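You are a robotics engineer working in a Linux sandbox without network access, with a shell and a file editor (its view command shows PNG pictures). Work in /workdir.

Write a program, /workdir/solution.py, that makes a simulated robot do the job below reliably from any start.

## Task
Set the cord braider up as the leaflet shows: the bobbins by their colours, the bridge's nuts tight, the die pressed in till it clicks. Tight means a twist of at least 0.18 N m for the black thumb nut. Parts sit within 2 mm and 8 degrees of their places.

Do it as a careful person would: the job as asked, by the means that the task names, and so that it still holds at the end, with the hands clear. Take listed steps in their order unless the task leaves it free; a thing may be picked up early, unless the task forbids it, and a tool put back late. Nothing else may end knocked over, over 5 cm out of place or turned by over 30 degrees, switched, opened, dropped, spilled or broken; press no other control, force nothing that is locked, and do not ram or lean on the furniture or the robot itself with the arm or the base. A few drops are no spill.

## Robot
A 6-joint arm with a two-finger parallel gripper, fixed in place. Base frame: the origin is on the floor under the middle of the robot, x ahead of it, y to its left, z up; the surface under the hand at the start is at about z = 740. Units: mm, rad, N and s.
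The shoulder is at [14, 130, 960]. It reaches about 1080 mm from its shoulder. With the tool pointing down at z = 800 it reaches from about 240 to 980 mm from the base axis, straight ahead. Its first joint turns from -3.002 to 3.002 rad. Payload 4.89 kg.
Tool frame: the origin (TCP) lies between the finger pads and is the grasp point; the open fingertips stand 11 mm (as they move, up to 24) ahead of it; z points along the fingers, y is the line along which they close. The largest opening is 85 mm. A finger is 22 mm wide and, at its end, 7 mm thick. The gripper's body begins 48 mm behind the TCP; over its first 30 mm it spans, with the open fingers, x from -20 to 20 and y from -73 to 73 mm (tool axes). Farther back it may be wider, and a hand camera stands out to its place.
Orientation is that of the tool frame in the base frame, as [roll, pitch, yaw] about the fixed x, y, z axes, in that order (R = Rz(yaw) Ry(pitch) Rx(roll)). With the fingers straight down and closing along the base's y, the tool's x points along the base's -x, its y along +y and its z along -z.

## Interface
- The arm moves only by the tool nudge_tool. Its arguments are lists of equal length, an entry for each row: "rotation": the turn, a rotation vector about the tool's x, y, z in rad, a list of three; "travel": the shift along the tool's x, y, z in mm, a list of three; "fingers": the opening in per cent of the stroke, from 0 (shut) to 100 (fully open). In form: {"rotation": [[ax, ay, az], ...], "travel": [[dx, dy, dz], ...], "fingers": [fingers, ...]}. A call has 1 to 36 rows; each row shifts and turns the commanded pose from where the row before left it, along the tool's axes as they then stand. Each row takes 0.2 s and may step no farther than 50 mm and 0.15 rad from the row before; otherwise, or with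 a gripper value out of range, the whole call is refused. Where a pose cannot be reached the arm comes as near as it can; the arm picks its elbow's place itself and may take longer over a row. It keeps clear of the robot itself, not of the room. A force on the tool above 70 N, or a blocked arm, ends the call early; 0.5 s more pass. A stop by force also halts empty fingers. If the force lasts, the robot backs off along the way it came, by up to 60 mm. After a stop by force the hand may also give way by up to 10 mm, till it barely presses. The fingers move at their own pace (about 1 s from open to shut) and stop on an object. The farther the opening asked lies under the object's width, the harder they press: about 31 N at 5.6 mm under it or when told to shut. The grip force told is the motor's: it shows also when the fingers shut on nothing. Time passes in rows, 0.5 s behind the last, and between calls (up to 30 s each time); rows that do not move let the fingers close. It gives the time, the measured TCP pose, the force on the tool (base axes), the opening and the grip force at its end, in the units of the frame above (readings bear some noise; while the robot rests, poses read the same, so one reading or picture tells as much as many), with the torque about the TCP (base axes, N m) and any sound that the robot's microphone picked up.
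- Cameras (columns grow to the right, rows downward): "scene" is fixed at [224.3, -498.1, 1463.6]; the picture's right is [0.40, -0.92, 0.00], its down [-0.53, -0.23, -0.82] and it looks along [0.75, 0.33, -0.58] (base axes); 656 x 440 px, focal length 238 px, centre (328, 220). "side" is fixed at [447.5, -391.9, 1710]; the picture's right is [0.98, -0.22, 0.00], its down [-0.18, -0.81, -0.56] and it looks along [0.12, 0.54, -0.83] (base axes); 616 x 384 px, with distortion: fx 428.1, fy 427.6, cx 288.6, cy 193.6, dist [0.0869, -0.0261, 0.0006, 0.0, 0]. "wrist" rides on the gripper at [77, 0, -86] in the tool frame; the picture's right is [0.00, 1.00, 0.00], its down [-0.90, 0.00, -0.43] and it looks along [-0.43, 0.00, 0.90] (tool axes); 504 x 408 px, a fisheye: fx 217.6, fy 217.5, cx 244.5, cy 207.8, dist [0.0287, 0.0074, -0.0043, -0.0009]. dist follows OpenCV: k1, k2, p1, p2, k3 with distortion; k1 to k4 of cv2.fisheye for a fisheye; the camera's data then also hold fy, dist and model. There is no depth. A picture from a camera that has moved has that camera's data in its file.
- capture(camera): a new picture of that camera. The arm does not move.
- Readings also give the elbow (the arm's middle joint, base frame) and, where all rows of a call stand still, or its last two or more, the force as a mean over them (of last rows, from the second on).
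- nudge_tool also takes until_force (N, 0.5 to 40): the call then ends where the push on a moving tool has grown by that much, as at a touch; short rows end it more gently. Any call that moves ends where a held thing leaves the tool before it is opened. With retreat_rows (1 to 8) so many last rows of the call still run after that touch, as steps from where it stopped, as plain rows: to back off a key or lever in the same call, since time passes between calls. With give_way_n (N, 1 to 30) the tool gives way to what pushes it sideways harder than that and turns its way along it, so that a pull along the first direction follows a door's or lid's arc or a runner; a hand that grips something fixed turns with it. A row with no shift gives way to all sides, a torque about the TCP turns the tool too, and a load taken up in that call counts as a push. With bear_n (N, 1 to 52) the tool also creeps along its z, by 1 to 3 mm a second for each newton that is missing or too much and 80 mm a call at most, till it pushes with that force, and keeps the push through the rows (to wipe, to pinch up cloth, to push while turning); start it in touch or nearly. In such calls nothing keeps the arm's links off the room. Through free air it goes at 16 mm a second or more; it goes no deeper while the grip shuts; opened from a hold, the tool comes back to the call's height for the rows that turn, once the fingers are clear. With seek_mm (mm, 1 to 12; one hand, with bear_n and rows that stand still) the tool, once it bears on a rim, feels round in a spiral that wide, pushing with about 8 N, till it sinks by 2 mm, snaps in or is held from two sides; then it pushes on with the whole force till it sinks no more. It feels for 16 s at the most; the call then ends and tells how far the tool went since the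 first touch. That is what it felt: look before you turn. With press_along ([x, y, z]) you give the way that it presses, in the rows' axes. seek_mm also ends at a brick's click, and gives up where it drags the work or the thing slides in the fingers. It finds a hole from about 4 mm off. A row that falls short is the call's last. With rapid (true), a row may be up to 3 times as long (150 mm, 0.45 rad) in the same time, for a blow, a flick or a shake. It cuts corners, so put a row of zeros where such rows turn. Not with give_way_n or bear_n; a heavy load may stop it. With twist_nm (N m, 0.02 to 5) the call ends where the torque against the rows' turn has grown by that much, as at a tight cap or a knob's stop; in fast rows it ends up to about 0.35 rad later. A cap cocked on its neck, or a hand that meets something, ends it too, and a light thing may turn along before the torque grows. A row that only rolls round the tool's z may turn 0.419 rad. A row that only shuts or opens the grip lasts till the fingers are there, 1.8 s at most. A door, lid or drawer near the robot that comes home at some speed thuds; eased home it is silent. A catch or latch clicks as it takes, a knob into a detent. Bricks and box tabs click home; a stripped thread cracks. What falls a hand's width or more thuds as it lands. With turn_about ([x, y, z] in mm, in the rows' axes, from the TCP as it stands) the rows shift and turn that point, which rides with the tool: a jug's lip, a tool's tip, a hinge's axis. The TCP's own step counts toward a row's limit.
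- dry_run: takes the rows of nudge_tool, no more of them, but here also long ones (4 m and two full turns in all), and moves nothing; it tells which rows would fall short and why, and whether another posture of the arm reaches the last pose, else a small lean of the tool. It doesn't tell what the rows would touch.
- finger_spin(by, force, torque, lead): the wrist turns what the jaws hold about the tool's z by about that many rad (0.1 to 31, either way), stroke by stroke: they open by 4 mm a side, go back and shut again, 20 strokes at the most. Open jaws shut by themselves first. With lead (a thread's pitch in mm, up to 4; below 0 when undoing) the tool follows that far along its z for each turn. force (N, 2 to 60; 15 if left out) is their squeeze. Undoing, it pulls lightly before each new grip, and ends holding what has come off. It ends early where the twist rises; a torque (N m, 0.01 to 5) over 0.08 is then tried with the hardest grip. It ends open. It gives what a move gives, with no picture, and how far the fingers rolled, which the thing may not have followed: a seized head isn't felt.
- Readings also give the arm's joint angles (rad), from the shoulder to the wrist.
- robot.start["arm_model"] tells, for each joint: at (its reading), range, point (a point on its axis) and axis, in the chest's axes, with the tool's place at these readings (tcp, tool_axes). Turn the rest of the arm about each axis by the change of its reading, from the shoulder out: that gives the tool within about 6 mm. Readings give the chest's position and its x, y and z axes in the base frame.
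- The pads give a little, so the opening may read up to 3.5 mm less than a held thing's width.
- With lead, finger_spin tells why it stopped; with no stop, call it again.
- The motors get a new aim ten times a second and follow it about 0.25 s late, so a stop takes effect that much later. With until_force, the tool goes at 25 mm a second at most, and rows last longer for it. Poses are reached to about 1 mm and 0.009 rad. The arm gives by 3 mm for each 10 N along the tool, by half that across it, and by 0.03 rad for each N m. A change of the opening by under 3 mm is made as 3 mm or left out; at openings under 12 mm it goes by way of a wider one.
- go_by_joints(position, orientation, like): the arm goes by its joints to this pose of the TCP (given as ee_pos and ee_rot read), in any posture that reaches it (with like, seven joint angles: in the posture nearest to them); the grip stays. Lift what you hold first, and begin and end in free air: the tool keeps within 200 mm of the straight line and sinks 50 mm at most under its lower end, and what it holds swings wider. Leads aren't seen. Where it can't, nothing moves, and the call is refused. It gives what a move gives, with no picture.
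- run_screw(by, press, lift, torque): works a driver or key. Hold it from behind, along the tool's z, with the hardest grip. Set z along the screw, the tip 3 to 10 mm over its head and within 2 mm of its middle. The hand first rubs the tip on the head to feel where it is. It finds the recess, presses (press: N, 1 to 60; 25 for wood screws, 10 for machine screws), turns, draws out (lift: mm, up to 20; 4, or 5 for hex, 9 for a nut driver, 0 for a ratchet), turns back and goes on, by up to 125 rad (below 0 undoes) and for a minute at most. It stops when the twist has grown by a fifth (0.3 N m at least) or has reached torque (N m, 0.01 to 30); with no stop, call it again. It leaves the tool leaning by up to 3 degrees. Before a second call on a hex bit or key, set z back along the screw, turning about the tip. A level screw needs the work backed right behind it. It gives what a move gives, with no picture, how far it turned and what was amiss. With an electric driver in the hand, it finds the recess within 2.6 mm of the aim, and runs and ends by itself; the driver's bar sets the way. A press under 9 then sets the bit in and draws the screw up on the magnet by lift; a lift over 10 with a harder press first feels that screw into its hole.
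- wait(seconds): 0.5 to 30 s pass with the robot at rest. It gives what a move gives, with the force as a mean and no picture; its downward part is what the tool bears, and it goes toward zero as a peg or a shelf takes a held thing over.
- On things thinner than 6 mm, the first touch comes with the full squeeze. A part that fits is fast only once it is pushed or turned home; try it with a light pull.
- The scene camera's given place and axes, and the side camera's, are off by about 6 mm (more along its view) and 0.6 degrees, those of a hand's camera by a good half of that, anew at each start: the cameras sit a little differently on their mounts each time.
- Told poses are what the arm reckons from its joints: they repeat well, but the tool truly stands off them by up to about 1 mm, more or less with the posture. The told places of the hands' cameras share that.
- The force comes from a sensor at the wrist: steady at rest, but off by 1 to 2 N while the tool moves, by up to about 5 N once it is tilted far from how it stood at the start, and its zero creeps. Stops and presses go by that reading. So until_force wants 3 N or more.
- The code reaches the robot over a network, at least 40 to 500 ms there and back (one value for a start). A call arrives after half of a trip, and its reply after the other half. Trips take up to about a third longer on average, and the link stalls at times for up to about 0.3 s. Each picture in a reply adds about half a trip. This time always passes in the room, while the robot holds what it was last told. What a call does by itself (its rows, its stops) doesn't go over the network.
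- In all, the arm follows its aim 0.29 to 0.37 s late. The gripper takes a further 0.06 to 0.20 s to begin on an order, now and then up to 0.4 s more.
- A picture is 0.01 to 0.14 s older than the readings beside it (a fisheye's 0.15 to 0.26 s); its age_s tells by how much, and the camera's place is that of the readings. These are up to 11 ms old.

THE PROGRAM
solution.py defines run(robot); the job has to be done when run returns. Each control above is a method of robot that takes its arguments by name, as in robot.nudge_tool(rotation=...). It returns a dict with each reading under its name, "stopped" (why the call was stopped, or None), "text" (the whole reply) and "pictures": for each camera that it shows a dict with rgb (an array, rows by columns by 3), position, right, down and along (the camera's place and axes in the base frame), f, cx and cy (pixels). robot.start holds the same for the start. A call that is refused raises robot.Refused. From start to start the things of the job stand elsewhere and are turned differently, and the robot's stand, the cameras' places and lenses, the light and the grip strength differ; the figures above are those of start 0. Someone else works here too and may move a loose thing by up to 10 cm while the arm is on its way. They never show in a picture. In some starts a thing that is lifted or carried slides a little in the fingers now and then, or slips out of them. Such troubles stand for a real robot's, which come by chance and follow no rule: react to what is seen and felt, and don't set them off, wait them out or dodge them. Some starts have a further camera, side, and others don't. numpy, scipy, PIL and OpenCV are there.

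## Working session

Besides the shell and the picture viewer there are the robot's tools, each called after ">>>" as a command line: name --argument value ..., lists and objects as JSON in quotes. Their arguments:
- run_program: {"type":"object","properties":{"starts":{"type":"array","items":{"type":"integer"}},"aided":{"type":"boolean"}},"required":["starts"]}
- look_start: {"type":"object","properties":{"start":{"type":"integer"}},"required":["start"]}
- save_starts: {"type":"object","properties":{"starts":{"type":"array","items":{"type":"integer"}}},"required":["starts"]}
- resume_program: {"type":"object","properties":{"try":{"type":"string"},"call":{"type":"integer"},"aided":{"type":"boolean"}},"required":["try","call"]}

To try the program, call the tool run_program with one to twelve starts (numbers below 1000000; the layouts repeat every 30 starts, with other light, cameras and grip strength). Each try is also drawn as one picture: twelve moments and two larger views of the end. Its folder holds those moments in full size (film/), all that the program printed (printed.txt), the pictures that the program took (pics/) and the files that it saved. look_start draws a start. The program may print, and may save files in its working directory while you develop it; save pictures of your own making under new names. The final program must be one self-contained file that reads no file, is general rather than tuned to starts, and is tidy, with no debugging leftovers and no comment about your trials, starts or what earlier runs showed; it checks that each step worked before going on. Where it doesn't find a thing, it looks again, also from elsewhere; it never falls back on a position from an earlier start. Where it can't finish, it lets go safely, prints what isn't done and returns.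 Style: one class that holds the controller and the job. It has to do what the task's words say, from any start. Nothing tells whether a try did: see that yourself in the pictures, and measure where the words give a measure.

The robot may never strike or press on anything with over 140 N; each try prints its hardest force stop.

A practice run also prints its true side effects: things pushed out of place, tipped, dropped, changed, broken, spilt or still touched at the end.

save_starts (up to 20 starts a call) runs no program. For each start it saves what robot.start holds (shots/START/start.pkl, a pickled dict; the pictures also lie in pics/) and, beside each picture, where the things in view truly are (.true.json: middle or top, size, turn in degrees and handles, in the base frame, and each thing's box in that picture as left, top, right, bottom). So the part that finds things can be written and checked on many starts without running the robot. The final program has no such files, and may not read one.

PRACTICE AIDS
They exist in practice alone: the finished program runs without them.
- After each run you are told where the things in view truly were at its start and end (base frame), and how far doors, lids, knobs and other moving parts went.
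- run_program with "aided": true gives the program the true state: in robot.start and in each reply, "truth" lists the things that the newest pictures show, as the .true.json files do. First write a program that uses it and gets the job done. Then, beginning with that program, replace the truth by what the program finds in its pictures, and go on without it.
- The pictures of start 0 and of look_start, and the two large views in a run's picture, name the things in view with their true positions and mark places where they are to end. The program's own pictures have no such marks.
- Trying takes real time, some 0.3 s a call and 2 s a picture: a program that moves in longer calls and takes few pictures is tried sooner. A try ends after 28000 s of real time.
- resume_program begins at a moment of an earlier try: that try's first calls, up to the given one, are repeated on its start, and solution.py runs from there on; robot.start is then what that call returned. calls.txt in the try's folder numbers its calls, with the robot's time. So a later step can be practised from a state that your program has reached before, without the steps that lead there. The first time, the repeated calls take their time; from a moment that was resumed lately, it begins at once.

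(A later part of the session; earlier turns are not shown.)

```bash
cd /workdir && cat b_job.py
```

```text
# ---------------------------------------------------------------- the job

# Camera places over the bench: x, y, z, heading and pitch under the horizon in degrees.
MIDDLE_VIEW = (-130, 0, 1090, 0, 64.5)
LEFT_VIEWS = [(-150, 230, 1070, 0, 64.5), (-10, 270, 1070, -40, 66), (-10, 130, 1090, 50, 64.5)]
RIGHT_VIEWS = [(-30, -190, 1080, 70, 64.5), (-120, -230, 1040, 0, 64.5)]
LEAFLET_VIEWS = [(-150, -60, 1010, 0, 38), (40, -90, 1010, 0, 52)]
SPARE_VIEWS = [(-20, -120, 1070, -45, 64.5), (60, 150, 1080, 10, 64.5), (-300, 150, 1070, 0, 70),
               (-300, -150, 1070, 0, 70)]

COUNTS = dict({colour: 2 for colour in COLOURS}, bridge=1, nut=2, die=1)
OPEN, PER_CENT = 85.0, 1 / .86
MATCH = .5          # least support for a part to count as seen
TRIES = 8           # handlings of one part before giving up
TWIST = .25         # N m for a tight nut


class BraiderSetup:
    """Drives the arm through the leaflet's steps. A step that goes amiss raises RuntimeError."""

    def __init__(self, robot):
        self.robot = robot
        self.opening, self.heard = OPEN, ''
        self.note(robot.start)
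        self.aim = self.tool
        self.shoulder = np.array(robot.start['chest position']) + 60 * np.array(robot.start['chest axes'][0])
        self.mount, self.cast = np.eye(4), None
        self.bench, self.furniture = None, {}
        self.loose, self.seated, self.held = [], [], None
        self.views = []

    # ------------------------------------------------------------ moving

    def note(self, reply):
        self.tool = frame(reply['ee_pos'], Rotation.from_euler('xyz', reply['ee_rot']).as_matrix())
        self.width, self.roll = reply['gripper_width'], reply['joint angles'][-1]
        self.heard += str(reply.get('heard') or '')
        return reply

    def nudge(self, turns, shifts, **options):
        """Runs rows and tells why they stopped, if they did."""
        fingers = 0.0 if self.held else min(100.0, self.opening * PER_CENT + 1.2 * (self.opening == OPEN))
        reply = self.note(self.robot.nudge_tool(
            rotation=np.asarray(turns, float).tolist(), travel=np.asarray(shifts, float).tolist(),
            fingers=[fingers] * len(turns), **options))
        if self.held and (self.width < self.held.width - 8 or 'left the tool' in (reply['stopped'] or '')):
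            kind, self.held, self.aim = self.held.kind, None, self.tool
            raise RuntimeError(f'the {kind} part is not in the fingers')
        return reply['stopped']

    def stay(self, **options):
        stopped = self.nudge([np.zeros(3)] * (2 if options else 1), [np.zeros(3)] * (2 if options else 1), **options)
        if options:
            self.aim = self.tool
        return stopped

    def follow(self, path, **options):
        for first in range(0, len(path), 36):
            poses = np.concatenate([self.aim[None], path[first:first + 36]])
            steps = np.linalg.inv(poses[:-1]) @ poses[1:]
            stopped = self.nudge(Rotation.from_matrix(steps[:, :3, :3]).as_rotvec(), steps[:, :3, 3], **options)
            self.aim = self.tool if stopped else poses[-1]
            if stopped:
                return stopped
        return None

    def line(self, goal, **options):
        return self.follow(between(self.aim, goal, self.shoulder), **options)

    def line_up(self, goal):
        """Goes to a pose in free air and takes out what the arm stands off it."""
        for _ in range(2):
            self.aim = self.tool
            self.line(goal)
            if apart(self.tool, goal) < .7 and abs(self.tool - goal)[:3, :3].max() < .005:
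                break

    def set_opening(self, opening):
        self.held, self.opening = None, opening
        self.stay()

    def travel(self, goal, opening=None):
        """Goes to a pose by the lowest way that keeps clear of everything known."""
        self.aim = self.tool
        opening = self.opening if opening is None else opening
        path = self.route(goal, opening)
        if path is None:
            raise RuntimeError('no clear way for the arm')
        narrow = min(opening, self.opening)
        split = len(path) // 2 if opening != self.opening and len(path) > 3 else 0
        stopped = self.follow(path[:split])
        self.opening = opening
        stopped = stopped or self.follow(path[split:])
        if stopped or apart(self.tool, goal) > 8:
            raise RuntimeError(f'the arm stopped on its way ({stopped})')

    # ------------------------------------------------------------ planning

    def obstacles(self, without=None):
        bench = self.bench
        solids = [block(bench, (-900, -1500, 0), (900, 900, TABLE)),
                  block(bench, (-1500, WALL_Y, 0), (900, 900, 2500)),
                  block(bench, (-160, -900, 0), (400, NEIGHBOUR_Y + 7, 778)),
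                  block(bench, (-60, -900, 0), (400, NEIGHBOUR_Y - 15, 830)),
                  block(bench, (170, -900, 0), (400, NEIGHBOUR_Y, 1010)),
                  block(bench, (-110, -135, 0), (110, 135, BASE_TOP)), rod(bench, 105, 0, DISC)]
        for side in (-1, 1):
            solids += [rod(bench, 7, 0, SHOULDER, 0, side * POST_Y), rod(bench, 3, 0, STUD_TOP, 0, side * POST_Y)]
            solids += [rod(bench, 11, 0, TABLE + 5, x, side * 143) for x in (-75, 75)]
        for spindle in self.spindles():
            solids += [rod(spindle, 11, 0, CARRIER_TOP), rod(spindle, 4, 0, SPINDLE_TOP)]
        for name, pose in self.furniture.items():
            if name == 'leaflet':
                solids.append(block(pose, (-160, -215, -80), (155, 215, 4)))
            elif name == 'bobbin_board':
                solids += solids_of(name, pose) + [rod(pose, 4, 0, 18, *peg)
                                                   for peg in lattice((-99, -33, 33, 99), (-32, 32))]
            else:
                solids += solids_of(name, pose) + [block(pose, (39, -45, 0), (71, -13, 14))]
                solids += [block(pose, (x - 8, 9, 0), (x + 8, 45, 14)) for x in (-65, 65)]
        if 'leaflet' not in self.furniture:
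            solids.append(block(bench @ self.leaflet_guess(150, 0), (-160, -350, -80), (155, 350, 4)))
        for part in self.loose + self.seated:
            if part is not without:
                solids += solids_of(part.kind, part.pose)
        return solids

    def spindles(self):
        """The spindles' places on the floor, counterclockwise from the leaflet's side."""
        angles = np.radians(22.5 + 45 * np.arange(8))
        return self.bench @ frame(SPINDLE_RING * np.c_[np.cos(angles), np.sin(angles), 0 * angles])

    def room(self, tools, opening, without=None, laden=False):
        """The gap that arm and hand keep at each tool pose; negative where they touch or can't reach."""
        spheres = hand_spheres(opening)
        if laden:
            shape = SHAPES[self.held.kind]
            load = (box_spheres(-np.array(shape.size) / 2, np.array(shape.size) / 2, 4, 0) if shape.walls is None
                    else np.array([(0, 0, z, shape.radius) for z in np.linspace(shape.low + 9, shape.high - 9, 4)]))
            spheres = np.r_[spheres, np.c_[carry(self.held.grip, load[:, :3]), load[:, 3]]]
        arm = posture(tools, self.shoulder)
        room = np.where((arm.spare > 0) & (abs(arm.roll) < 2.95), 0.0, -99.0)
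        able = room == 0
        if able.any():
            room[able] = gaps(np.concatenate([carry(tools[able], spheres[:, :3]), arm.centres[able]], 1),
                              np.r_[spheres[:, 3], arm.radii], self.obstacles(without))
        return room

    def route(self, goal, opening):
        start, home = self.aim, carry(self.bench, (-200, 0, 0))
        opening = self.held.width if self.held else max(opening, self.opening)

        def raised(pose, height, pull):
            toward = (home - pose[:3, 3]) * (1, 1, 0)
            return shifted(pose, Z * max(height - pose[2, 3], 0) + unit(toward) * min(pull, np.linalg.norm(toward)))

        ends = np.minimum(self.room(np.array([start, goal]), opening, laden=bool(self.held)), 15)
        best = (-6.0, None)
        for pulls, height in itertools.product(((0, 0), (70, 70), (180, 0), (0, 180), (180, 180), (500, 500)),
                                               (0, 870, 910, 950, 990, 1040, 1100)):
            corners = [start, raised(start, height, pulls[0]), raised(goal, height, pulls[1]), goal]
            legs = [between(a, b, self.shoulder) for a, b in zip(corners, corners[1:]) if b is goal or a is not start
                    and abs(a - b).max() > 1e-6 or abs(a - b).max() > 1e-6]
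            path = np.concatenate([np.concatenate([leg, leg[-1:]]) for leg in legs])[:-1]
            halves = shifted(path, (np.concatenate([start[None], path[:-1]]) - path)[:, :3, 3] / 2)
            checked = np.concatenate([path, halves])
            needed = np.minimum.reduce([end + .1 * np.linalg.norm((checked - pose)[:, :3, 3], axis=1)
                                        for end, pose in zip(ends, (start, goal))] + [np.full(len(checked), 15.0)])
            slack = (self.room(checked, opening, laden=bool(self.held)) - needed).min()
            if slack > -1:
                return path
            if slack > best[0]:
                best = (slack, path)
        return best[1]

    def choose(self, tools, costs, room_of):
        """Index of the tool pose with the least cost, counting scant room as a cost; None if none is free."""
        arm = posture(tools, self.shoulder)
        costs = costs + .6 * np.maximum(abs(arm.roll) - 1.6, 0) + .05 * np.maximum(25 - arm.spare, 0)
        order = np.argsort(costs)
        order = order[((arm.spare > 0) & (abs(arm.roll) < 2.9) & np.isfinite(costs))[order]]
        best, best_cost = None, math.inf
        for first in range(0, len(order), 60):
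            batch = order[first:first + 60]
            if costs[batch[0]] >= best_cost:
                break
            room = room_of(batch)
            total = np.where(room > 0, costs[batch] + 6 * np.exp(-np.maximum(room, 0) / 3), math.inf)
            if total.min() < best_cost:
                best, best_cost = batch[total.argmin()], total.min()
        return best

    def work_room(self, tools, width, opening, without=None, lift=0.0):
        """Least room while the hand comes, shuts or opens at each pose, and lifts or leaves."""
        room = self.room(tools, width, without)
        for poses, span in ((tools, opening), (backed(tools, 30), opening), (backed(tools, 65), opening),
                            (shifted(tools, Z * lift / 2), width), (shifted(tools, Z * lift), width)):
            if (room > 0).any():
                room[room > 0] = np.minimum(room[room > 0], self.room(poses[room > 0], span, without))
        return room

    def plan_grasp(self, part):
        """The best way to take a part: tool pose, widths, and the least tilt at which it can be set down."""
        kind, shape = part.kind, SHAPES[part.kind]
        if kind == 'bridge':
            pose = part.pose @ frame(axes=turn(X * math.pi * (part.pose[2, 2] < 0)))
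            families = [(bridge_grips, (), 11), (bridge_grips, (), 7)]
        else:
            lean = lean_of(part.pose[:3, 2] * (-1 if kind in COLOURS and part.pose[2, 2] < 0 else 1))
            pose = frame(part.pose[:3, 3], turn(lean) @ turn(Z * math.atan2(-lean[0], lean[1])))
            families = [(side_grips, (kind, 7.5), 11), (side_grips, (kind, 2.5), 7)]
            families += [(end_grips, (), 11)] * (kind in COLOURS)
        for family, arguments, spare in families:
            grips, costs, tilts, width = family(*arguments)
            tools = pose @ grips
            lean = 180 - tilt_of(tools)
            costs = costs + (lean / 35) ** 2 + 6 * abs(tools[:, 2, 1]) + np.where(lean > 65, math.inf, 0)
            pick = self.choose(tools, costs, lambda i: self.work_room(tools[i], width, width + spare, part, 50))
            if pick is not None:
                return Record(part=part, pose=pose, tool=tools[pick], width=width, opening=width + spare,
                              tilt=tilts[pick])
        return None

    def plan_put(self, places, lift, costs=0.0):
        """The best of some poses for the held part that the hand can bring it to from above."""
        tools = places @ np.linalg.inv(self.held.grip)
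        width, swing = self.held.width, np.linalg.norm((tools - self.tool)[:, :3, :3], axis=(1, 2))
        pick = self.choose(tools, costs + .4 * swing, lambda i: self.work_room(tools[i], width, width + 11, None, lift))
        return None if pick is None else places[pick]

    # ------------------------------------------------------------ looking

    def look(self):
        """A settled picture from the wrist camera."""
        self.note(self.robot.wait(seconds=.5))
        view = make_view(self.robot.capture(camera='wrist')['pictures']['wrist'])
        view.tool, view.pose, view.cast = self.tool, view.told @ self.mount, self.cast
        mask_hand(view, self.tool, self.width)
        return view

    def tool_for_camera(self, position, heading, pitch):
        """The tool pose that puts the camera at a point, with heading on the bench and pitch in degrees."""
        camera = np.array([77.0, 0, -86])
        axes = self.bench[:3, :3] @ turn(Z * math.radians(heading)) @ turn(Y * math.radians(pitch - 64.5)) @ DOWN
        return frame(position - axes @ camera, axes)

    def tour(self, stations):
        """Pictures from those of the stations that the arm can take up."""
        views = []
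        for *place, heading, pitch in stations:
            tools = np.array([self.tool_for_camera(carry(self.bench, np.add(place, (back, 0, 0))), heading * share, pitch)
                              for back in (0, -50, -100) for share in (1, .6)])
            free = np.flatnonzero(self.room(tools, OPEN) > 10)
            if len(free):
                self.travel(tools[free[0]], OPEN)
                views.append(self.look())
        return views

    def spot_braider(self, pictures):
        """Score and rough bench frame from the braider's green base."""
        best, pitch, corner = (-1.0, None), 5.0, np.array([-500.0, -1200.0])
        xs, ys = np.arange(corner[0], 1250, pitch), np.arange(corner[1], 1200, pitch)
        points = lattice(xs, ys, [BASE_TOP - 4]).reshape(len(xs), len(ys), 3)
        for view in map(make_view, pictures):
            ahead = (points - view.pose[:3, 3]) @ view.pose[:3, 2] > 100
            green = sample(likeness(view, 'green'), project(view, points)) * ahead
            score, place, yaw = find_rectangle(green, pitch, (220, 270), 105)
            place = np.r_[place + corner, 0]
            if score > best[0]:
                best = score, frame(place, turn(Z * (yaw + math.pi * (turn(Z * yaw)[:, 0] @ place < 0))))
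        return best

    def find_braider(self):
        """Finds the braider, calibrates the wrist camera on it, and keeps the pictures of the bench."""
        pictures, start = self.robot.start['pictures'].values(), self.tool
< truncated lines 278-380 >
...match > MATCH + .12 for match, _ in found) >= missing:
                break
            point = points[peaks.argmax()]
            taken.append(rod(frame(point), 12, -30, 30))
            views = best_views(self.views, point, 4)
            if len(views) > 1:
                pose = fit_part(views, kind, point)
                match = support(views, kind, pose)
                if match > MATCH:
                    found.append((match, pose))
                    taken.append(rod(pose, SHAPES[kind].radius + 8, SHAPES[kind].low - 8, SHAPES[kind].high + 8))
        for match, pose in sorted(found, key=lambda fit: -fit[0]):
            if missing and all(apart(pose, part.pose) > 18 for part in self.loose + self.seated):
                self.loose.append(Record(kind=kind, pose=pose, match=match))
                missing -= 1

    def take_stock(self, wanted):
        """Finds all loose parts in the kept pictures; looks from more places if the wanted kind is missing."""
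        self.loose = []
        for kind in COUNTS:
            self.search(kind)
        if not any(part.kind == wanted for part in self.loose):
            self.views += self.tour(SPARE_VIEWS)
            self.search(wanted)
        if not any(part.kind == wanted for part in self.loose):
            self.search(wanted, everywhere=True)

    def look_round(self, wanted):
        self.views = self.tour(LEFT_VIEWS[::-1] + [MIDDLE_VIEW] + RIGHT_VIEWS)
        self.take_stock(wanted)

    def inspect(self, part):
        """Looks at a part closely from up to three sides and fits its pose anew."""
        middle, solids, views = part.pose[:3, 3], self.obstacles(part), []
        headings, pitches, distances = lattice(np.arange(-180, 180, 15), (45, 55, 64.5), (170, 210)).T
        sights = np.c_[np.cos(np.radians(headings)), np.sin(np.radians(headings)), -np.tan(np.radians(pitches))]
        sights = unit(sights) @ self.bench[:3, :3].T
        tools = np.array([self.tool_for_camera(middle - d * s, h, p)
                          for d, s, h, p in zip(distances, sights, headings, pitches)])
        hidden = gaps(middle - sights[:, None] * np.arange(20, 170, 10)[:, None], np.zeros(15), solids) < 6
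        costs = 3 * hidden + (distances > 170) + abs(pitches - 45) / 20
        for _ in range(3):
            swing = np.linalg.norm((tools - self.tool)[:, :3, :3], axis=(1, 2))
            pick = self.choose(tools, costs + .4 * swing, lambda i: self.room(tools[i], OPEN) - 8)
            if pick is None:
                break
            self.travel(tools[pick], OPEN)
            views.append(self.look())
            costs = costs + 3 * np.maximum(np.cos(np.radians(headings - headings[pick])), 0) ** 2
        if views:
            part.pose, part.views = fit_part(views, part.kind, middle), views
            if support(views, part.kind, part.pose) < MATCH:
                raise RuntimeError(f'the {part.kind} part is not where it was')

    # ------------------------------------------------------------ handling

    def pick(self, kind):
        """Takes a loose part of a kind and lifts it; gives the grasp."""
        parts = [part for part in self.loose if part.kind == kind]
        if not parts:
            raise RuntimeError(f'no {kind} part was found')
        for part in sorted(parts, key=lambda part: (tilt_of(part.pose) > 1, apart(part.pose, self.tool))):
            if kind != 'bridge' and 1 < tilt_of(part.pose):
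                self.inspect(part)
            grasp = self.plan_grasp(part)
            if grasp:
                break
        else:
            raise RuntimeError(f'the hand has no room at the {kind} part')
        self.travel(backed(grasp.tool, 65), grasp.opening)
        view = self.look()
        sight = unit(grasp.pose[:3, 3] - view.pose[:3, 3])
        shifts = 2 * turn(lean_of(-sight))[:, :2].T
        pose = refine([view], kind, grasp.pose, freedom(shifts, [.01 * Z] * (kind == 'bridge')))[0]
        self.dbg = support([view], kind, pose), pose[:3, 3] - grasp.pose[:3, 3]
        if support([view], kind, pose) < MATCH - .1 or apart(pose, grasp.pose) > 6:
            raise RuntimeError(f'the {kind} part is not where it was')
        tool = pose @ np.linalg.inv(grasp.pose) @ grasp.tool
        self.line_up(backed(tool, 32))
        if self.line(tool, until_force=6) and apart(self.tool, tool) > 3:
            raise RuntimeError(f'the hand met something over the {kind} part')
        self.loose = [other for other in self.loose if other is not part]
        grip = np.linalg.inv(self.tool) @ pose
        self.held = Record(kind=kind, width=grasp.width, grip=shifted(grip, -Y * grip[1, 3]))
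        self.stay()
        if self.width > grasp.width + 4:
            raise RuntimeError(f'the {kind} part is askew in the fingers')
        self.line(shifted(self.aim, Z * 60))
        return grasp

    def check_grip(self):
        """Measures how the held part sits in the fingers; tells whether that has changed much."""
        view, held = self.look(), self.held
        pose, (x, y, z) = self.tool @ held.grip, self.tool[:3, :3].T
        old = float(merit([view], held.kind, pose[None], .5)[0])
        fit, new = refine([view], held.kind, pose, freedom([3 * x, 3 * z], [.1 * y]), (2, 1, .5))
        self.dbg = support([view], held.kind, fit), new - old, np.linalg.inv(pose) @ fit
        if support([view], held.kind, fit) > MATCH - .1:
            held.grip = np.linalg.inv(self.tool) @ fit
        return apart(fit, pose) > 4 or fit[:3, 2] @ pose[:3, 2] < math.cos(.15)

    def poses_for(self, position, tilt=0.0):
        """Poses at a place for the held part, turned all ways about the vertical, the fingers side by side."""
        grip, headings = self.held.grip, turn(np.outer(np.radians(np.arange(0, 360, 10)), Z))
        pitch = math.atan2(grip[0, 2], -grip[2, 2])
        if self.held.kind in COLOURS and abs(pitch) > math.pi / 2:
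            pitch -= math.copysign(math.pi, pitch)
        lean = 0.0 if abs(grip[1, 2]) > .7 else pitch - math.copysign(math.radians(tilt), pitch)
        return frame(position, headings @ turn(Y * lean) @ DOWN @ grip[:3, :3])

    def lower(self, place, force=4):
        """Lowers the held part toward a place till it touches; gives how far over the place it then is."""
        tool = place @ np.linalg.inv(self.held.grip)
        self.line(shifted(tool, -4 * Z), until_force=force)
        return self.tool[2, 3] - tool[2, 3]

    def let_go(self):
        self.set_opening(self.held.width + 11)
        self.line(backed(self.aim, 65))

    def set_down(self, tilt):
        """Sets the held part on a free spot of the table, to be taken anew."""
        kind = self.held.kind
        self.check_grip()
        spots = carry(self.bench, lattice((-180, -220, -260), np.arange(-200, 250, 40), [TABLE + 45]))
        free = gaps(spots[:, None], np.zeros(1), self.obstacles()[1:], 80)
        costs = np.linalg.norm(spots - self.tool[:3, 3], axis=1) / 200 + (80 - free) / 10
        places = np.concatenate([self.poses_for(spot, tilt) for spot in spots[np.argsort(costs)[:4]]])
        places[:, 2, 3] = TABLE + (4 if kind == 'bridge' else reach_down(kind, places))
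        place = self.plan_put(shifted(places, 2 * Z), 40, np.repeat(np.sort(costs)[:4], 36))
        if place is None:
            raise RuntimeError(f'there is no spot for the {kind} part')
        self.travel(shifted(place, 18 * Z) @ np.linalg.inv(self.held.grip))
        self.lower(shifted(place, -5 * Z), 3)
        part = Record(kind=kind, pose=self.tool @ self.held.grip)
        self.let_go()
        self.loose.append(part)
        view = self.look()
        pose = frame(np.r_[part.pose[:2, 3], TABLE - SHAPES[kind].low])
        pose = refine([view], kind, pose, freedom([2 * X, 2 * Y]))[0]
        if tilt == 0 and kind != 'bridge' and support([view], kind, pose) > MATCH + .1:
            part.pose = pose
        elif kind != 'bridge':
            self.inspect(part)

    def hover(self, seat, lift):
        """Brings the held part over its seat; gives its pose in the seat, or None if the hand has no room."""
        for _ in range(3):
            places = self.poses_for(seat[:3, 3])
            if self.held.kind == 'bridge':
                level = frame(axes=turn(X * math.pi * (places[0, 2, 2] < 0)))
                places = seat @ frame(axes=turn(np.outer((0, math.pi), Z))) @ level
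            place = self.plan_put(places, lift + 5)
            if place is None:
                return None
            self.travel(shifted(place, Z * (lift + 5)) @ np.linalg.inv(self.held.grip))
            if not self.check_grip():
                break
        self.line_up(shifted(place, Z * lift) @ np.linalg.inv(self.held.grip))
        return place

    def feel_in(self, place, force):
        """Feels the held part onto its pin or into its hole; gives how far over the place it then is."""
        self.stay(bear_n=force, seek_mm=4, press_along=(-self.tool[2, :3]).tolist())
        return (self.tool @ self.held.grip)[2, 3] - place[2, 3]

    def seat_bobbin(self, seat):
        lift = SPINDLE_TOP - CARRIER_TOP + 7
        for _ in range(3):
            place = self.hover(seat, lift)
            if place is None:
                return False
            if self.lower(place, 5) < 3.5 or self.feel_in(place, 8) < 3.5:
                self.let_go()
                return True
            self.line(shifted(self.aim, Z * (seat[2, 3] + lift + 5 - (self.tool @ self.held.grip)[2, 3])))
        return False

    def seat_bridge(self, seat):
        lift = STUD_TOP - SHOULDER + 7
        for x, y in ((0, 0), (0, 0), (0, 1.5), (0, -1.5), (1.5, 0), (-1.5, 0)):
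            place = self.hover(shifted(seat, self.bench[:3, :3] @ (x, y, 0)), lift)
            if place is None:
                return False
            if self.lower(place, 5) < 6:
                self.let_go()
                return True
            self.line(shifted(self.aim, Z * (seat[2, 3] + lift + 5 - (self.tool @ self.held.grip)[2, 3])))
        return False

    def start_part(self, seat, rest, depth):
        """Brings a nut or the die to rest over its seat, having gone in by the given depth."""
        for _ in range(3):
            place = self.hover(shifted(seat, Z * rest), depth + 7)
            if place is None or tilt_of(self.tool) < 170:
                return False
            if self.lower(place, 4) < depth / 2 or self.feel_in(place, 6) < depth / 2:
                return True
            self.line(shifted(self.aim, Z * 15))
        return False

    def seat_nut(self, seat):
        if not self.start_part(seat, 6, 8):
            return False
        rows = max(1, min(10, int((2.9 - self.roll) / .3)))
        self.nudge([.3 * Z] * rows, [np.zeros(3)] * rows, bear_n=5)
        self.held, self.opening = None, 2 * SHAPES['nut'].radius + 11
        for _ in range(5):
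            reply = self.note(self.robot.finger_spin(by=31, lead=1, torque=TWIST, force=15))
            self.aim = self.tool
            if reply['stopped']:
                break
        self.line(backed(self.aim, 65))
        return True

    def seat_die(self, seat):
        if not self.start_part(seat, 0, 7):
            return False
        self.heard = ''
        self.stay(bear_n=15)
        self.set_opening(self.held.width + 11)
        self.line(shifted(self.aim, Z * 25))
        self.set_opening(0)
        press = shifted(self.aim, Z * (seat[2, 3] + SHAPES['die'].high + fingertip(0) - 15 - self.aim[2, 3]))
        self.line(press, until_force=35)
        self.line(backed(self.aim, 65))
        self.set_opening(40)
        return True

    def is_seated(self, kind, seat):
        view = self.look()
        pose = refine([view], kind, seat, freedom([1.5 * X, 1.5 * Y]), (1.5, .5))[0]
        self.dbg = support([view], kind, pose), pose[:3, 3] - seat[:3, 3]
        return support([view], kind, pose) > MATCH - .1 and apart(pose, seat) < 4

    def recover(self):
        """Leaves the hand empty and in free air."""
        self.aim = self.tool
        if self.held:
            try:
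                self.line(shifted(self.aim, Z * 40))
                self.set_down(0 if self.held.kind == 'bridge' else 90)
            except RuntimeError:
                pass
        if self.held:
            self.line(shifted(self.aim, Z * (TABLE - self.aim[2, 3])), until_force=4)
            self.let_go()
        elif self.tool[2, 3] < 960:
            self.line(backed(self.aim, 45), until_force=15)

    def fit(self, kind, seat):
        """Gets one part of a kind into its seat, starting over whenever something goes amiss."""
        seat_part = dict(bridge=self.seat_bridge, nut=self.seat_nut, die=self.seat_die).get(kind, self.seat_bobbin)
        lost = False
        for _ in range(TRIES):
            try:
                if lost:
                    self.recover()
                    self.look_round(kind)
                lost = False
                grasp = self.pick(kind)
                direct = kind == 'bridge' or grasp.tilt == 0 and (kind in COLOURS or self.held.grip[2, 2] < -.995)
                if not (direct and seat_part(seat)):
                    self.set_down(grasp.tilt)
                elif self.is_seated(kind, seat):
                    self.seated.append(Record(kind=kind, pose=seat))
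                    return
                else:
                    raise RuntimeError(f'the {kind} part is not in its seat')
            except (RuntimeError, self.robot.Refused) as trouble:
                print('Trying again:', trouble)
                lost = True
        raise RuntimeError(f'the {kind} part could not be fitted')

    def steps(self, pattern):
        """The leaflet's steps in their order: each part's kind and its pose when fitted."""
        bobbins = [(colour, shifted(spindle, Z * (CARRIER_TOP - BOBBIN.low))) for colour in COLOURS
                   for spindle, wanted in zip(self.spindles(), pattern) if wanted == colour]
        top = SHOULDER + SHAPES['bridge'].size[2]
        return (bobbins + [('bridge', self.bench @ frame(Z * (SHOULDER + top) / 2, turn(Z * math.pi / 2)))]
                + [('nut', self.bench @ frame((0, y, top - SHAPES['nut'].low))) for y in (-POST_Y, POST_Y)]
                + [('die', self.bench @ frame(Z * (top - SHAPES['die'].steps[0][1])))])

    def run(self):
        left = [kind for kind, count in COUNTS.items() for _ in range(count)]
        try:
            self.find_braider()
            self.find_furniture()
            steps = self.steps(self.read_leaflet())
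            self.take_stock(left[0])
            for kind, seat in steps:
                self.fit(kind, seat)
                left.pop(0)
            self.tour([MIDDLE_VIEW])
            print('The braider is set up.')
        except (RuntimeError, self.robot.Refused) as trouble:
            print(f'Stopped: {trouble}. Not fitted: {", ".join(left) or "nothing"}.')
            if self.bench is not None:
                self.recover()


def run(robot):
    BraiderSetup(robot).run()
```

```bash
cd /workdir && sed -n 358,422p a_head.py; echo ......; sed -n 272,385p b_job.py
```

```text
def best_views(views, point, count):
    """The nearest views that show a point and its surroundings."""
    around = point + lattice((-12, 12), (-12, 12), (0,))[None]
    ranks = []
    for view in views:
        ray = point - view.pose[:3, 3]
        shown = sample(view.clear, project(view, around)).mean()
        ranks.append(np.linalg.norm(ray) * (2 + unit(ray)[2]) / max(shown, .01) if shown > .4 else np.inf)
    return [views[i] for i in np.argsort(ranks)[:count] if ranks[i] < np.inf]


def axis_choices(kind):
    """Leans that cover all ways in which a turned part can lie."""
    leans = [np.zeros(3)]
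    for tilt in np.radians(np.arange(22.5, 91 if kind in COLOURS else 181, 22.5)):
        count = max(1, round(14 * math.sin(tilt)))
        leans += [tilt * turn(Z * 2 * math.pi * i / count) @ X for i in range(count)]
    return turn(leans)


def fit_part(views, kind, near):
    """Pose of a turned part whose middle lies within about 8 mm of a point."""
    size = 5.0 if kind in COLOURS else 3.0
    places = near + size * lattice((-1, 0, 1), (-1, 0, 1), (-1, 0, 1))
    poses = frame(places[None], axis_choices(kind)[:, None])
    poses[..., 2, 3] = np.maximum(poses[..., 2, 3], TABLE + reach_down(kind, poses))
    merits = merit(views, kind, poses.reshape(-1, 4, 4), .8 * size).reshape(poses.shape[:2])
    seeds = poses[np.arange(len(poses)), merits.argmax(1)]
    best = refine(views, kind, seeds[0], freedom(.6 * size * np.eye(3)))
    length = sum(evidence(view, kind, best[0][None], .5)[0][0] for view in views)
    best, tried = (best[0], best[1] + .02 * length), []
    for seed in seeds[np.argsort(-merits.max(1))]:
        if len(tried) < 3 and all(seed[:3, 2] @ axis < .8 for axis in tried):
            tried.append(seed[:3, 2])
            fit = refine(views, kind, seed, freedom(.5 * size * np.eye(3), .17 * seed[:3, :2].T))
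            if fit[1] > best[1] and fit[0][2, 3] - reach_down(kind, fit[0]) > TABLE - 4:
                best = fit
    return shifted(best[0], Z * max(TABLE + reach_down(kind, best[0]) - best[0][2, 3], 0))


def edge_places(image, pixels, normals, reach, is_line=False):
    """Where along each normal the picture steps down, or shows a dark line; and which ones are clear."""
    steps = np.arange(-reach - 2, reach + 2.01, .25)
    cut = cv2.remap(image, (pixels[:, None] + steps[:, None] * normals[:, None]).astype(np.float32),
                    None, cv2.INTER_CUBIC)
    line = 2 * (np.minimum(cut[:, 2:-14], cut[:, 14:-2]) - cut[:, 8:-8])
    strength = np.where(np.reshape(is_line, (-1, 1)), line, cut[:, 5:-11] - cut[:, 11:-5])
    top = np.clip(strength.argmax(1), 1, strength.shape[1] - 2)
    a, b, c = (strength[np.arange(len(top)), top + i] for i in (-1, 0, 1))
    offset = steps[8:-8][top] + .25 * np.clip((a - c) / (2 * (a - 2 * b + c) - 1e-9), -1, 1)
    return pixels + offset[:, None] * normals, (b > 12) & (b >= a) & (b >= c)


def trace(view, image, marks, pose, reach):
    """Measures marks (points, tangents, darker sides, line flags), given in a pose, in a picture."""
    points, tangents, darker, is_line = marks
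    pixels, along, aside = (project(view, carry(pose, points + d)) for d in (0, tangents, darker))
    normals = unit(along - pixels)[:, ::-1] * [-1, 1]
    normals *= np.sign(((aside - pixels) * normals).sum(1))[:, None]
    places, good = edge_places(image, pixels, normals, reach, is_line)
    return points[good], places[good], normals[good]


......
                best = score, frame(place, turn(Z * (yaw + math.pi * (turn(Z * yaw)[:, 0] @ place < 0))))
        return best

    def find_braider(self):
        """Finds the braider, calibrates the wrist camera on it, and keeps the pictures of the bench."""
        pictures, start = self.robot.start['pictures'].values(), self.tool
        for swing in (0, .5, -.5, 1, -1):
            if swing:
                about = frame(self.shoulder) @ frame(axes=turn(Z * swing)) @ frame(-self.shoulder)
                self.line(about @ start)
                pictures = [self.robot.capture(camera=name)['pictures'][name] for name in ('wrist', 'scene')]
            score, self.bench = self.spot_braider(pictures)
            views = self.tour([MIDDLE_VIEW]) if score > .15 else []
            score, disc = lock_disc(views[0], shifted(self.bench, Z * DISC), 45, 10) if views else (0, None)
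            if score > .18:
                self.bench = shifted(disc, -Z * DISC)
                views = self.tour(LEFT_VIEWS[::-1]) + views + self.tour(RIGHT_VIEWS + LEAFLET_VIEWS)
                disc, mount, misfit = calibrate(views, disc)
                if misfit < .4:
                    self.bench, self.mount, self.views = shifted(disc, -Z * disc[2, 3]), mount, views
                    self.take_cast()
                    return
            if views:
                self.travel(start)
        raise RuntimeError('the braider was not found')

    def take_cast(self):
        """Takes the camera's colour cast from the bare table in front of the braider."""
        points = carry(self.bench, lattice(np.arange(-300, -130, 10), np.arange(-150, 150, 10), [TABLE]))[None]
        logs = np.concatenate([np.log(sample(view.rgb, pixels)[sample(view.clear, pixels) > .9] + 4)
                               for view in self.views for pixels in [project(view, points)]])
        self.cast = np.median(logs - logs.mean(1, keepdims=True), 0)
        for view in self.views:
            view.cast = self.cast

    @staticmethod
    def leaflet_guess(x, y):
        """The leaflet's pose on the bench, with its lower edge's middle at x, y."""
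        return frame((x, y, TABLE), turn(-Y * LEAFLET_LEAN)) @ frame(X * SHAPES['leaflet'].size[0] / 2)

    def find_flat(self, kind, height, y_range=(NEIGHBOUR_Y, WALL_Y)):
        """The pose of a board or of the bridge, lying level at about a height."""
        pitch, size = 3.0, SHAPES[kind].size
        xs, ys = np.arange(-450, 330, pitch), np.arange(*y_range, pitch)
        points = carry(self.bench, lattice(xs, ys, [height + size[2] / 2])).reshape(len(xs), len(ys), 3)
        _, place, yaw = find_rectangle(paint_map(self.views, PAINT.get(kind, kind), points), pitch, size[:2])
        yaw = (yaw + math.pi / 2) % math.pi - math.pi / 2
        pose = self.bench @ frame((xs[0] + place[0], ys[0] + place[1], height), turn(Z * yaw))
        views = best_views(self.views, pose[:3, 3], 3)
        shifts = [5 * X, 5 * Y] + [3 * Z] * (kind == 'bridge')
        pose = refine(views, kind, pose, freedom(shifts, [.03 * Z]), (6, 3, 1.5, .5))[0] if views else pose
        return pose, support(views, kind, pose) if views else 0.0

    def find_furniture(self):
        for name, y_range in (('bobbin_board', (100, WALL_Y)), ('bridge_board', (NEIGHBOUR_Y + 10, -100))):
            pose, match = self.find_flat(name, TABLE + 4, y_range)
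            if match > .25:
                self.furniture[name] = pose
        views = self.views[-2:] + self.views[:3]
        guesses = self.bench @ np.array([self.leaflet_guess(x, y) for x, y in
                                         lattice(np.arange(130, 220, 6), np.arange(-200, 200, 8))])
        pose = guesses[merit(views, 'leaflet', guesses, 8).argmax()]
        self.furniture['leaflet'] = refine(views, 'leaflet', pose, freedom([6 * X, 6 * Y], [.03 * Z]), (8, 4, 2))[0]

    def read_leaflet(self):
        """The colour for each spindle, from the leaflet's picture of the braider from above."""
        views, pose = self.views[-1:], self.furniture['leaflet'] @ frame((-103, -101, 0))
        for distance in (210, 170, 240, None):
            pose = refine(views, 'plan', pose, freedom(5 * pose[:3, :2].T), (4, 2, 1))[0]
            angles = np.radians(22.5 + 45 * np.arange(8))
            spots = (23 * np.c_[np.cos(angles), np.sin(angles), 0 * angles])[:, None] + lattice((-1, 1), (-1, 1), [0])
            logs = np.log(sample(balance(views[0])[0], project(views[0], carry(pose, spots))).mean(1))
            hues = -np.diff(logs, axis=1)
            hues -= np.array(HUES['paper'][:2])
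            misfit = np.array([np.linalg.norm(hues - .6 * np.array(HUES[colour][:2]), axis=1) for colour in COLOURS])
            pattern = misfit.argmin(0)
            self.dbg = hues, misfit, pose
            if (np.bincount(pattern, minlength=4) == 2).all():
                return [COLOURS[i] for i in pattern]
            if distance:
                place = carry(np.linalg.inv(self.bench), pose[:3, 3]) + distance * np.array([-.6, 0, .8])
                views = self.tour([(*place, 0, 52)]) or views
        raise RuntimeError('the leaflet could not be read')

    def search(self, kind, everywhere=False):
        """Adds the loose parts of a kind that the kept pictures show."""
        missing = COUNTS[kind] - sum(part.kind == kind for part in self.loose + self.seated)
        if missing and kind == 'bridge':
            pose, match = max((self.find_flat(kind, z) for z in (BRIDGE_REST, TABLE + 6)), key=lambda fit: fit[1])
            pose[2, 3] = BRIDGE_REST if abs(pose[2, 3] - BRIDGE_REST) < 4 else max(pose[2, 3], TABLE + 4)
            self.loose += [Record(kind=kind, pose=pose)] * (match > MATCH)
        if not missing or kind == 'bridge':
            return
        bobbin = kind in COLOURS
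        xs, ys = np.arange(-480, 340, 4.0), np.arange(NEIGHBOUR_Y - 120 * everywhere, WALL_Y - 12, 4.0)
        zs = ((755, 766, 777) if bobbin else (749, 757)) + ((790, 805) if everywhere else ())
        points = carry(self.bench, lattice(zs, xs, ys)[:, [1, 2, 0]])
        size = 2.2 if bobbin else 1.3
        maps = [paint_map(self.views, kind, layer) for layer in points.reshape(len(zs), len(xs), len(ys), 3)]
        peaks = np.ravel([cv2.GaussianBlur(m, (0, 0), size) - .8 * cv2.GaussianBlur(m, (0, 0), 3 * size) for m in maps])
        points, peaks = points[peaks > .15], peaks[peaks > .15]
        taken = [solid for part in self.loose + self.seated for solid in solids_of(part.kind, part.pose)]
        taken += [block(self.furniture['leaflet'], (-175, -222, -150), (155, 222, 8)),
                  block(self.bench, (-112, -137, 0), (112, 137, DISC if everywhere else 900))]
        found = []
        for _ in range(missing + 3):
            free = gaps(points[:, None], np.zeros(1), taken) > 5 if len(points) else np.zeros(0, bool)
            points, peaks, taken = points[free], peaks[free], []
            if not len(points) or sum(match > MATCH + .12 for match, _ in found) >= missing:
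                break
            point = points[peaks.argmax()]
            taken.append(rod(frame(point), 12, -30, 30))
            views = best_views(self.views, point, 4)
            if len(views) > 1:
```

```bash
cd /workdir; cat off.py; cat vis.py; cat t7.py t8.py; ls runs; ls runs/017 runs/017/* | head -60
```

```text
from core import *
import pickle, cal, vis, time, sys
np.set_printoptions(suppress=True,precision=2,linewidth=200)
C2=pickle.load(open('calib2.pkl','rb'))
KIND={'scarlet bobbin':'scarlet','ivory bobbin':'ivory','navy bobbin':'navy','lemon bobbin':'lemon','black thumb nut':'nut','braiding die':'die','die bridge':'bridge'}
class R: pass
def job(s):
    r=R(); r.start=pickle.load(open(f'shots/{s}/start.pkl','rb')); j=BraiderSetup(r)
    d=pickle.load(open(cal.surveys()[s],'rb')); disc,j.mount=C2[s]; j.bench=shifted(disc,-Z*disc[2,3]); vs=[]
    for c in d['views']:
        v=make_view(c); v.pose=v.told@j.mount; v.tool=frame(c['ee_pos'],Rotation.from_euler('xyz',c['ee_rot']).as_matrix()); mask_hand(v,v.tool,85); vs.append(v)
    j.views=[vs[i] for i in (3,2,1,0,4,5,6,7)]; j.take_cast(); j.tour=lambda st:[]
    j.truth=[(KIND.get(t['name'],t['name']),np.array(t['centre']),t['tilt'],t['yaw']) for t in d['truth']]
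    return j
def loc(j,p): return carry(np.linalg.inv(j.bench),p)
import numpy as np, cv2, json, glob
def load(f):
    c=json.load(open(f.replace('.png','.json'))); c={k:(np.array(v) if isinstance(v,list) else v) for k,v in c.items()}
    c['rgb']=cv2.imread(f)[:,:,::-1].copy(); return c
def project(c,P):
    P=np.asarray(P,float); d=P-c['position']; x=d@c['right'];y=d@c['down'];z=d@c['along']
    if c.get('model')=='fisheye':
        r=np.hypot(x,y)+1e-9; th=np.arctan2(r,z); k=c['dist']; t2=th*th
        td=th*(1+t2*(k[0]+t2*(k[1]+t2*(k[2]+t2*k[3])))); u=x/r*td; v=y/r*td
    else:
        u=x/z; v=y/z
        if 'dist' in c:
            k1,k2,p1,p2,k3=c['dist']; r2=u*u+v*v; g=1+r2*(k1+r2*(k2+r2*k3))
            u,v=u*g+2*p1*u*v+p2*(r2+2*u*u), v*g+p1*(r2+2*v*v)+2*p2*u*v
    return np.stack([c['cx']+c['f']*u,c['cy']+c.get('fy',c['f'])*v],-1)
def plane(c,o,ex,ey,w,h,s):
    xs=(np.arange(int(w*s))+.5)/s-w/2; ys=(np.arange(int(h*s))+.5)/s-h/2
    P=np.asarray(o)+xs[None,:,None]*np.asarray(ex)+ys[:,None,None]*np.asarray(ey)
    uv=project(c,P).astype(np.float32)
    return cv2.remap(c['rgb'],uv[...,0],uv[...,1],cv2.INTER_CUBIC)
def save(f,im): cv2.imwrite(f,np.ascontiguousarray(im[:,:,::-1]))
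def grid(ims,n):
    h=max(i.shape[0] for i in ims);w=max(i.shape[1] for i in ims)
    ims=[np.pad(i,((0,h-i.shape[0]),(0,w-i.shape[1]),(0,0))) for i in ims]
    while len(ims)%n: ims.append(np.zeros_like(ims[0]))
    return np.vstack([np.hstack(ims[i:i+n]) for i in range(0,len(ims),n)])
def up(im,s): return cv2.resize(im,None,fx=s,fy=s,interpolation=cv2.INTER_CUBIC)
from off import *
for s in map(int,sys.argv[1:]):
    j=job(s); j.find_furniture(); t=time.time(); j.take_stock('scarlet'); o=f'{s} {time.time()-t:.0f}s '; t=time.time()
    pickle.dump((j.furniture,j.loose),open(f'v/stock{s}.pkl','wb'))
    if len(j.loose)!=12: o+=f'N={len(j.loose)} '
    for p in list(j.loose):
        tr=min([t for t in j.truth if t[0]==p.kind],key=lambda t:np.linalg.norm(t[1]-p.pose[:3,3])); e=np.linalg.norm(tr[1]-p.pose[:3,3]); ti=tilt_of(p.pose); ti=min(ti,180-ti) if p.kind in COLOURS else ti
        if e>4.5 or abs(ti-tr[2])>12: o+=f'[BAD {p.kind} e{e:.0f} T{ti:.0f}/{tr[2]}] '
        g=j.plan_grasp(p)
        if g is None: o+=f'NONE:{p.kind}{loc(j,p.pose[:3,3]).round().astype(int)}T{ti:.0f} '
        else:
            lean=180-tilt_of(g.tool); beta=np.degrees(np.arccos(np.clip(-g.tool[:3,2]@g.pose[:3,2],-1,1)))
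            rm=j.work_room(g.tool[None],g.width,g.opening,p,60)[0]
            if g.tilt>0 or rm<1 or lean>46 or p.kind=='bridge' and abs(lean-30)>6: o+=f'{p.kind[:3]}T{ti:.0f}:l{lean:.0f}b{beta:.0f}w{g.width}>{g.tilt:.0f}r{rm:.1f} '
        j.loose=[q for q in j.loose if q is not p]
    print(o,f'{time.time()-t:.0f}s',flush=True)
from off import *
def stock(s):
    j=job(s); j.furniture,j.loose=pickle.load(open(f'v/stock{s}.pkl','rb')); return j
def why(j,tool,w,part):
    sp=hand_spheres(w); arm=posture(tool[None],j.shoulder); C=np.r_[carry(tool,sp[:,:3]),arm.centres[0]]; Rr=np.r_[sp[:,3],arm.radii]
    so=j.obstacles(part); g=np.array([[gaps(C[None,i:i+1],Rr[i:i+1],[o])[0] for o in so] for i in range(len(C))]); i,k=np.unravel_index(g.argmin(),g.shape)
    return f'{g.min():.1f} '+(f'hand{sp[i].round()}' if i<len(sp) else f'arm{i-len(sp)}')+f' vs {loc(j,so[k].pose[:3,3]).round()} spare{arm.spare[0]:.0f} roll{arm.roll[0]:.2f}'
if __name__=='__main__':
  for s,k,at in ((2,'navy',(196,259)),(8,'navy',(238,303)),(9,'bridge',(0,-193)),(19,'bridge',(0,-193)),(12,'scarlet',(9,332)),(22,'navy',(130,352)),(28,'scarlet',(171,304)),(28,'navy',(233,189))):
    j=stock(s); p=min([p for p in j.loose if p.kind==k],key=lambda p:np.linalg.norm(loc(j,p.pose[:3,3])[:2]-at))
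    order=list(COUNTS); j.loose=[q for q in j.loose if order.index(q.kind)>=order.index(k)]
    rec=[]; ch=j.choose
    def spy(tools,costs,f):
        arm=posture(tools,j.shoulder); ok=np.flatnonzero((arm.spare>0)&(abs(arm.roll)<2.95))
        if len(ok): r=f(ok); rec.append((tools[ok[r.argmax()]],r.max(),len(ok)))
        return ch(tools,costs,f)
    j.choose=spy; g=j.plan_grasp(p); print(s,k,g is not None)
    for (t,r,n),w in zip(rec,(41,37,67)): print('   ',n,round(r,1),'lean',(180-tilt_of(t)).round(),(j.bench[:3,:3].T@t[:3,2]),why(j,t,w,p))
003_start1
004_start0
005_start0
006_start0
007_start0
008_start0
009_start0
010_start0
011_start0
012_start0
013_start0
014_start1
014_start19
014_start2
014_start28
015_start0
015_start10
015_start11
015_start12
015_start13
015_start3
015_start4
015_start5
015_start6
015_start7
015_start8
015_start9
016_start14
016_start15
016_start16
016_start17
016_start18
016_start20
016_start21
017_start22
017_start23
017_start24
017_start25
017_start26
017_start27
017_start29ls: cannot access 'runs/017': No such file or directory
ls: cannot access 'runs/017/*': No such file or directory
```

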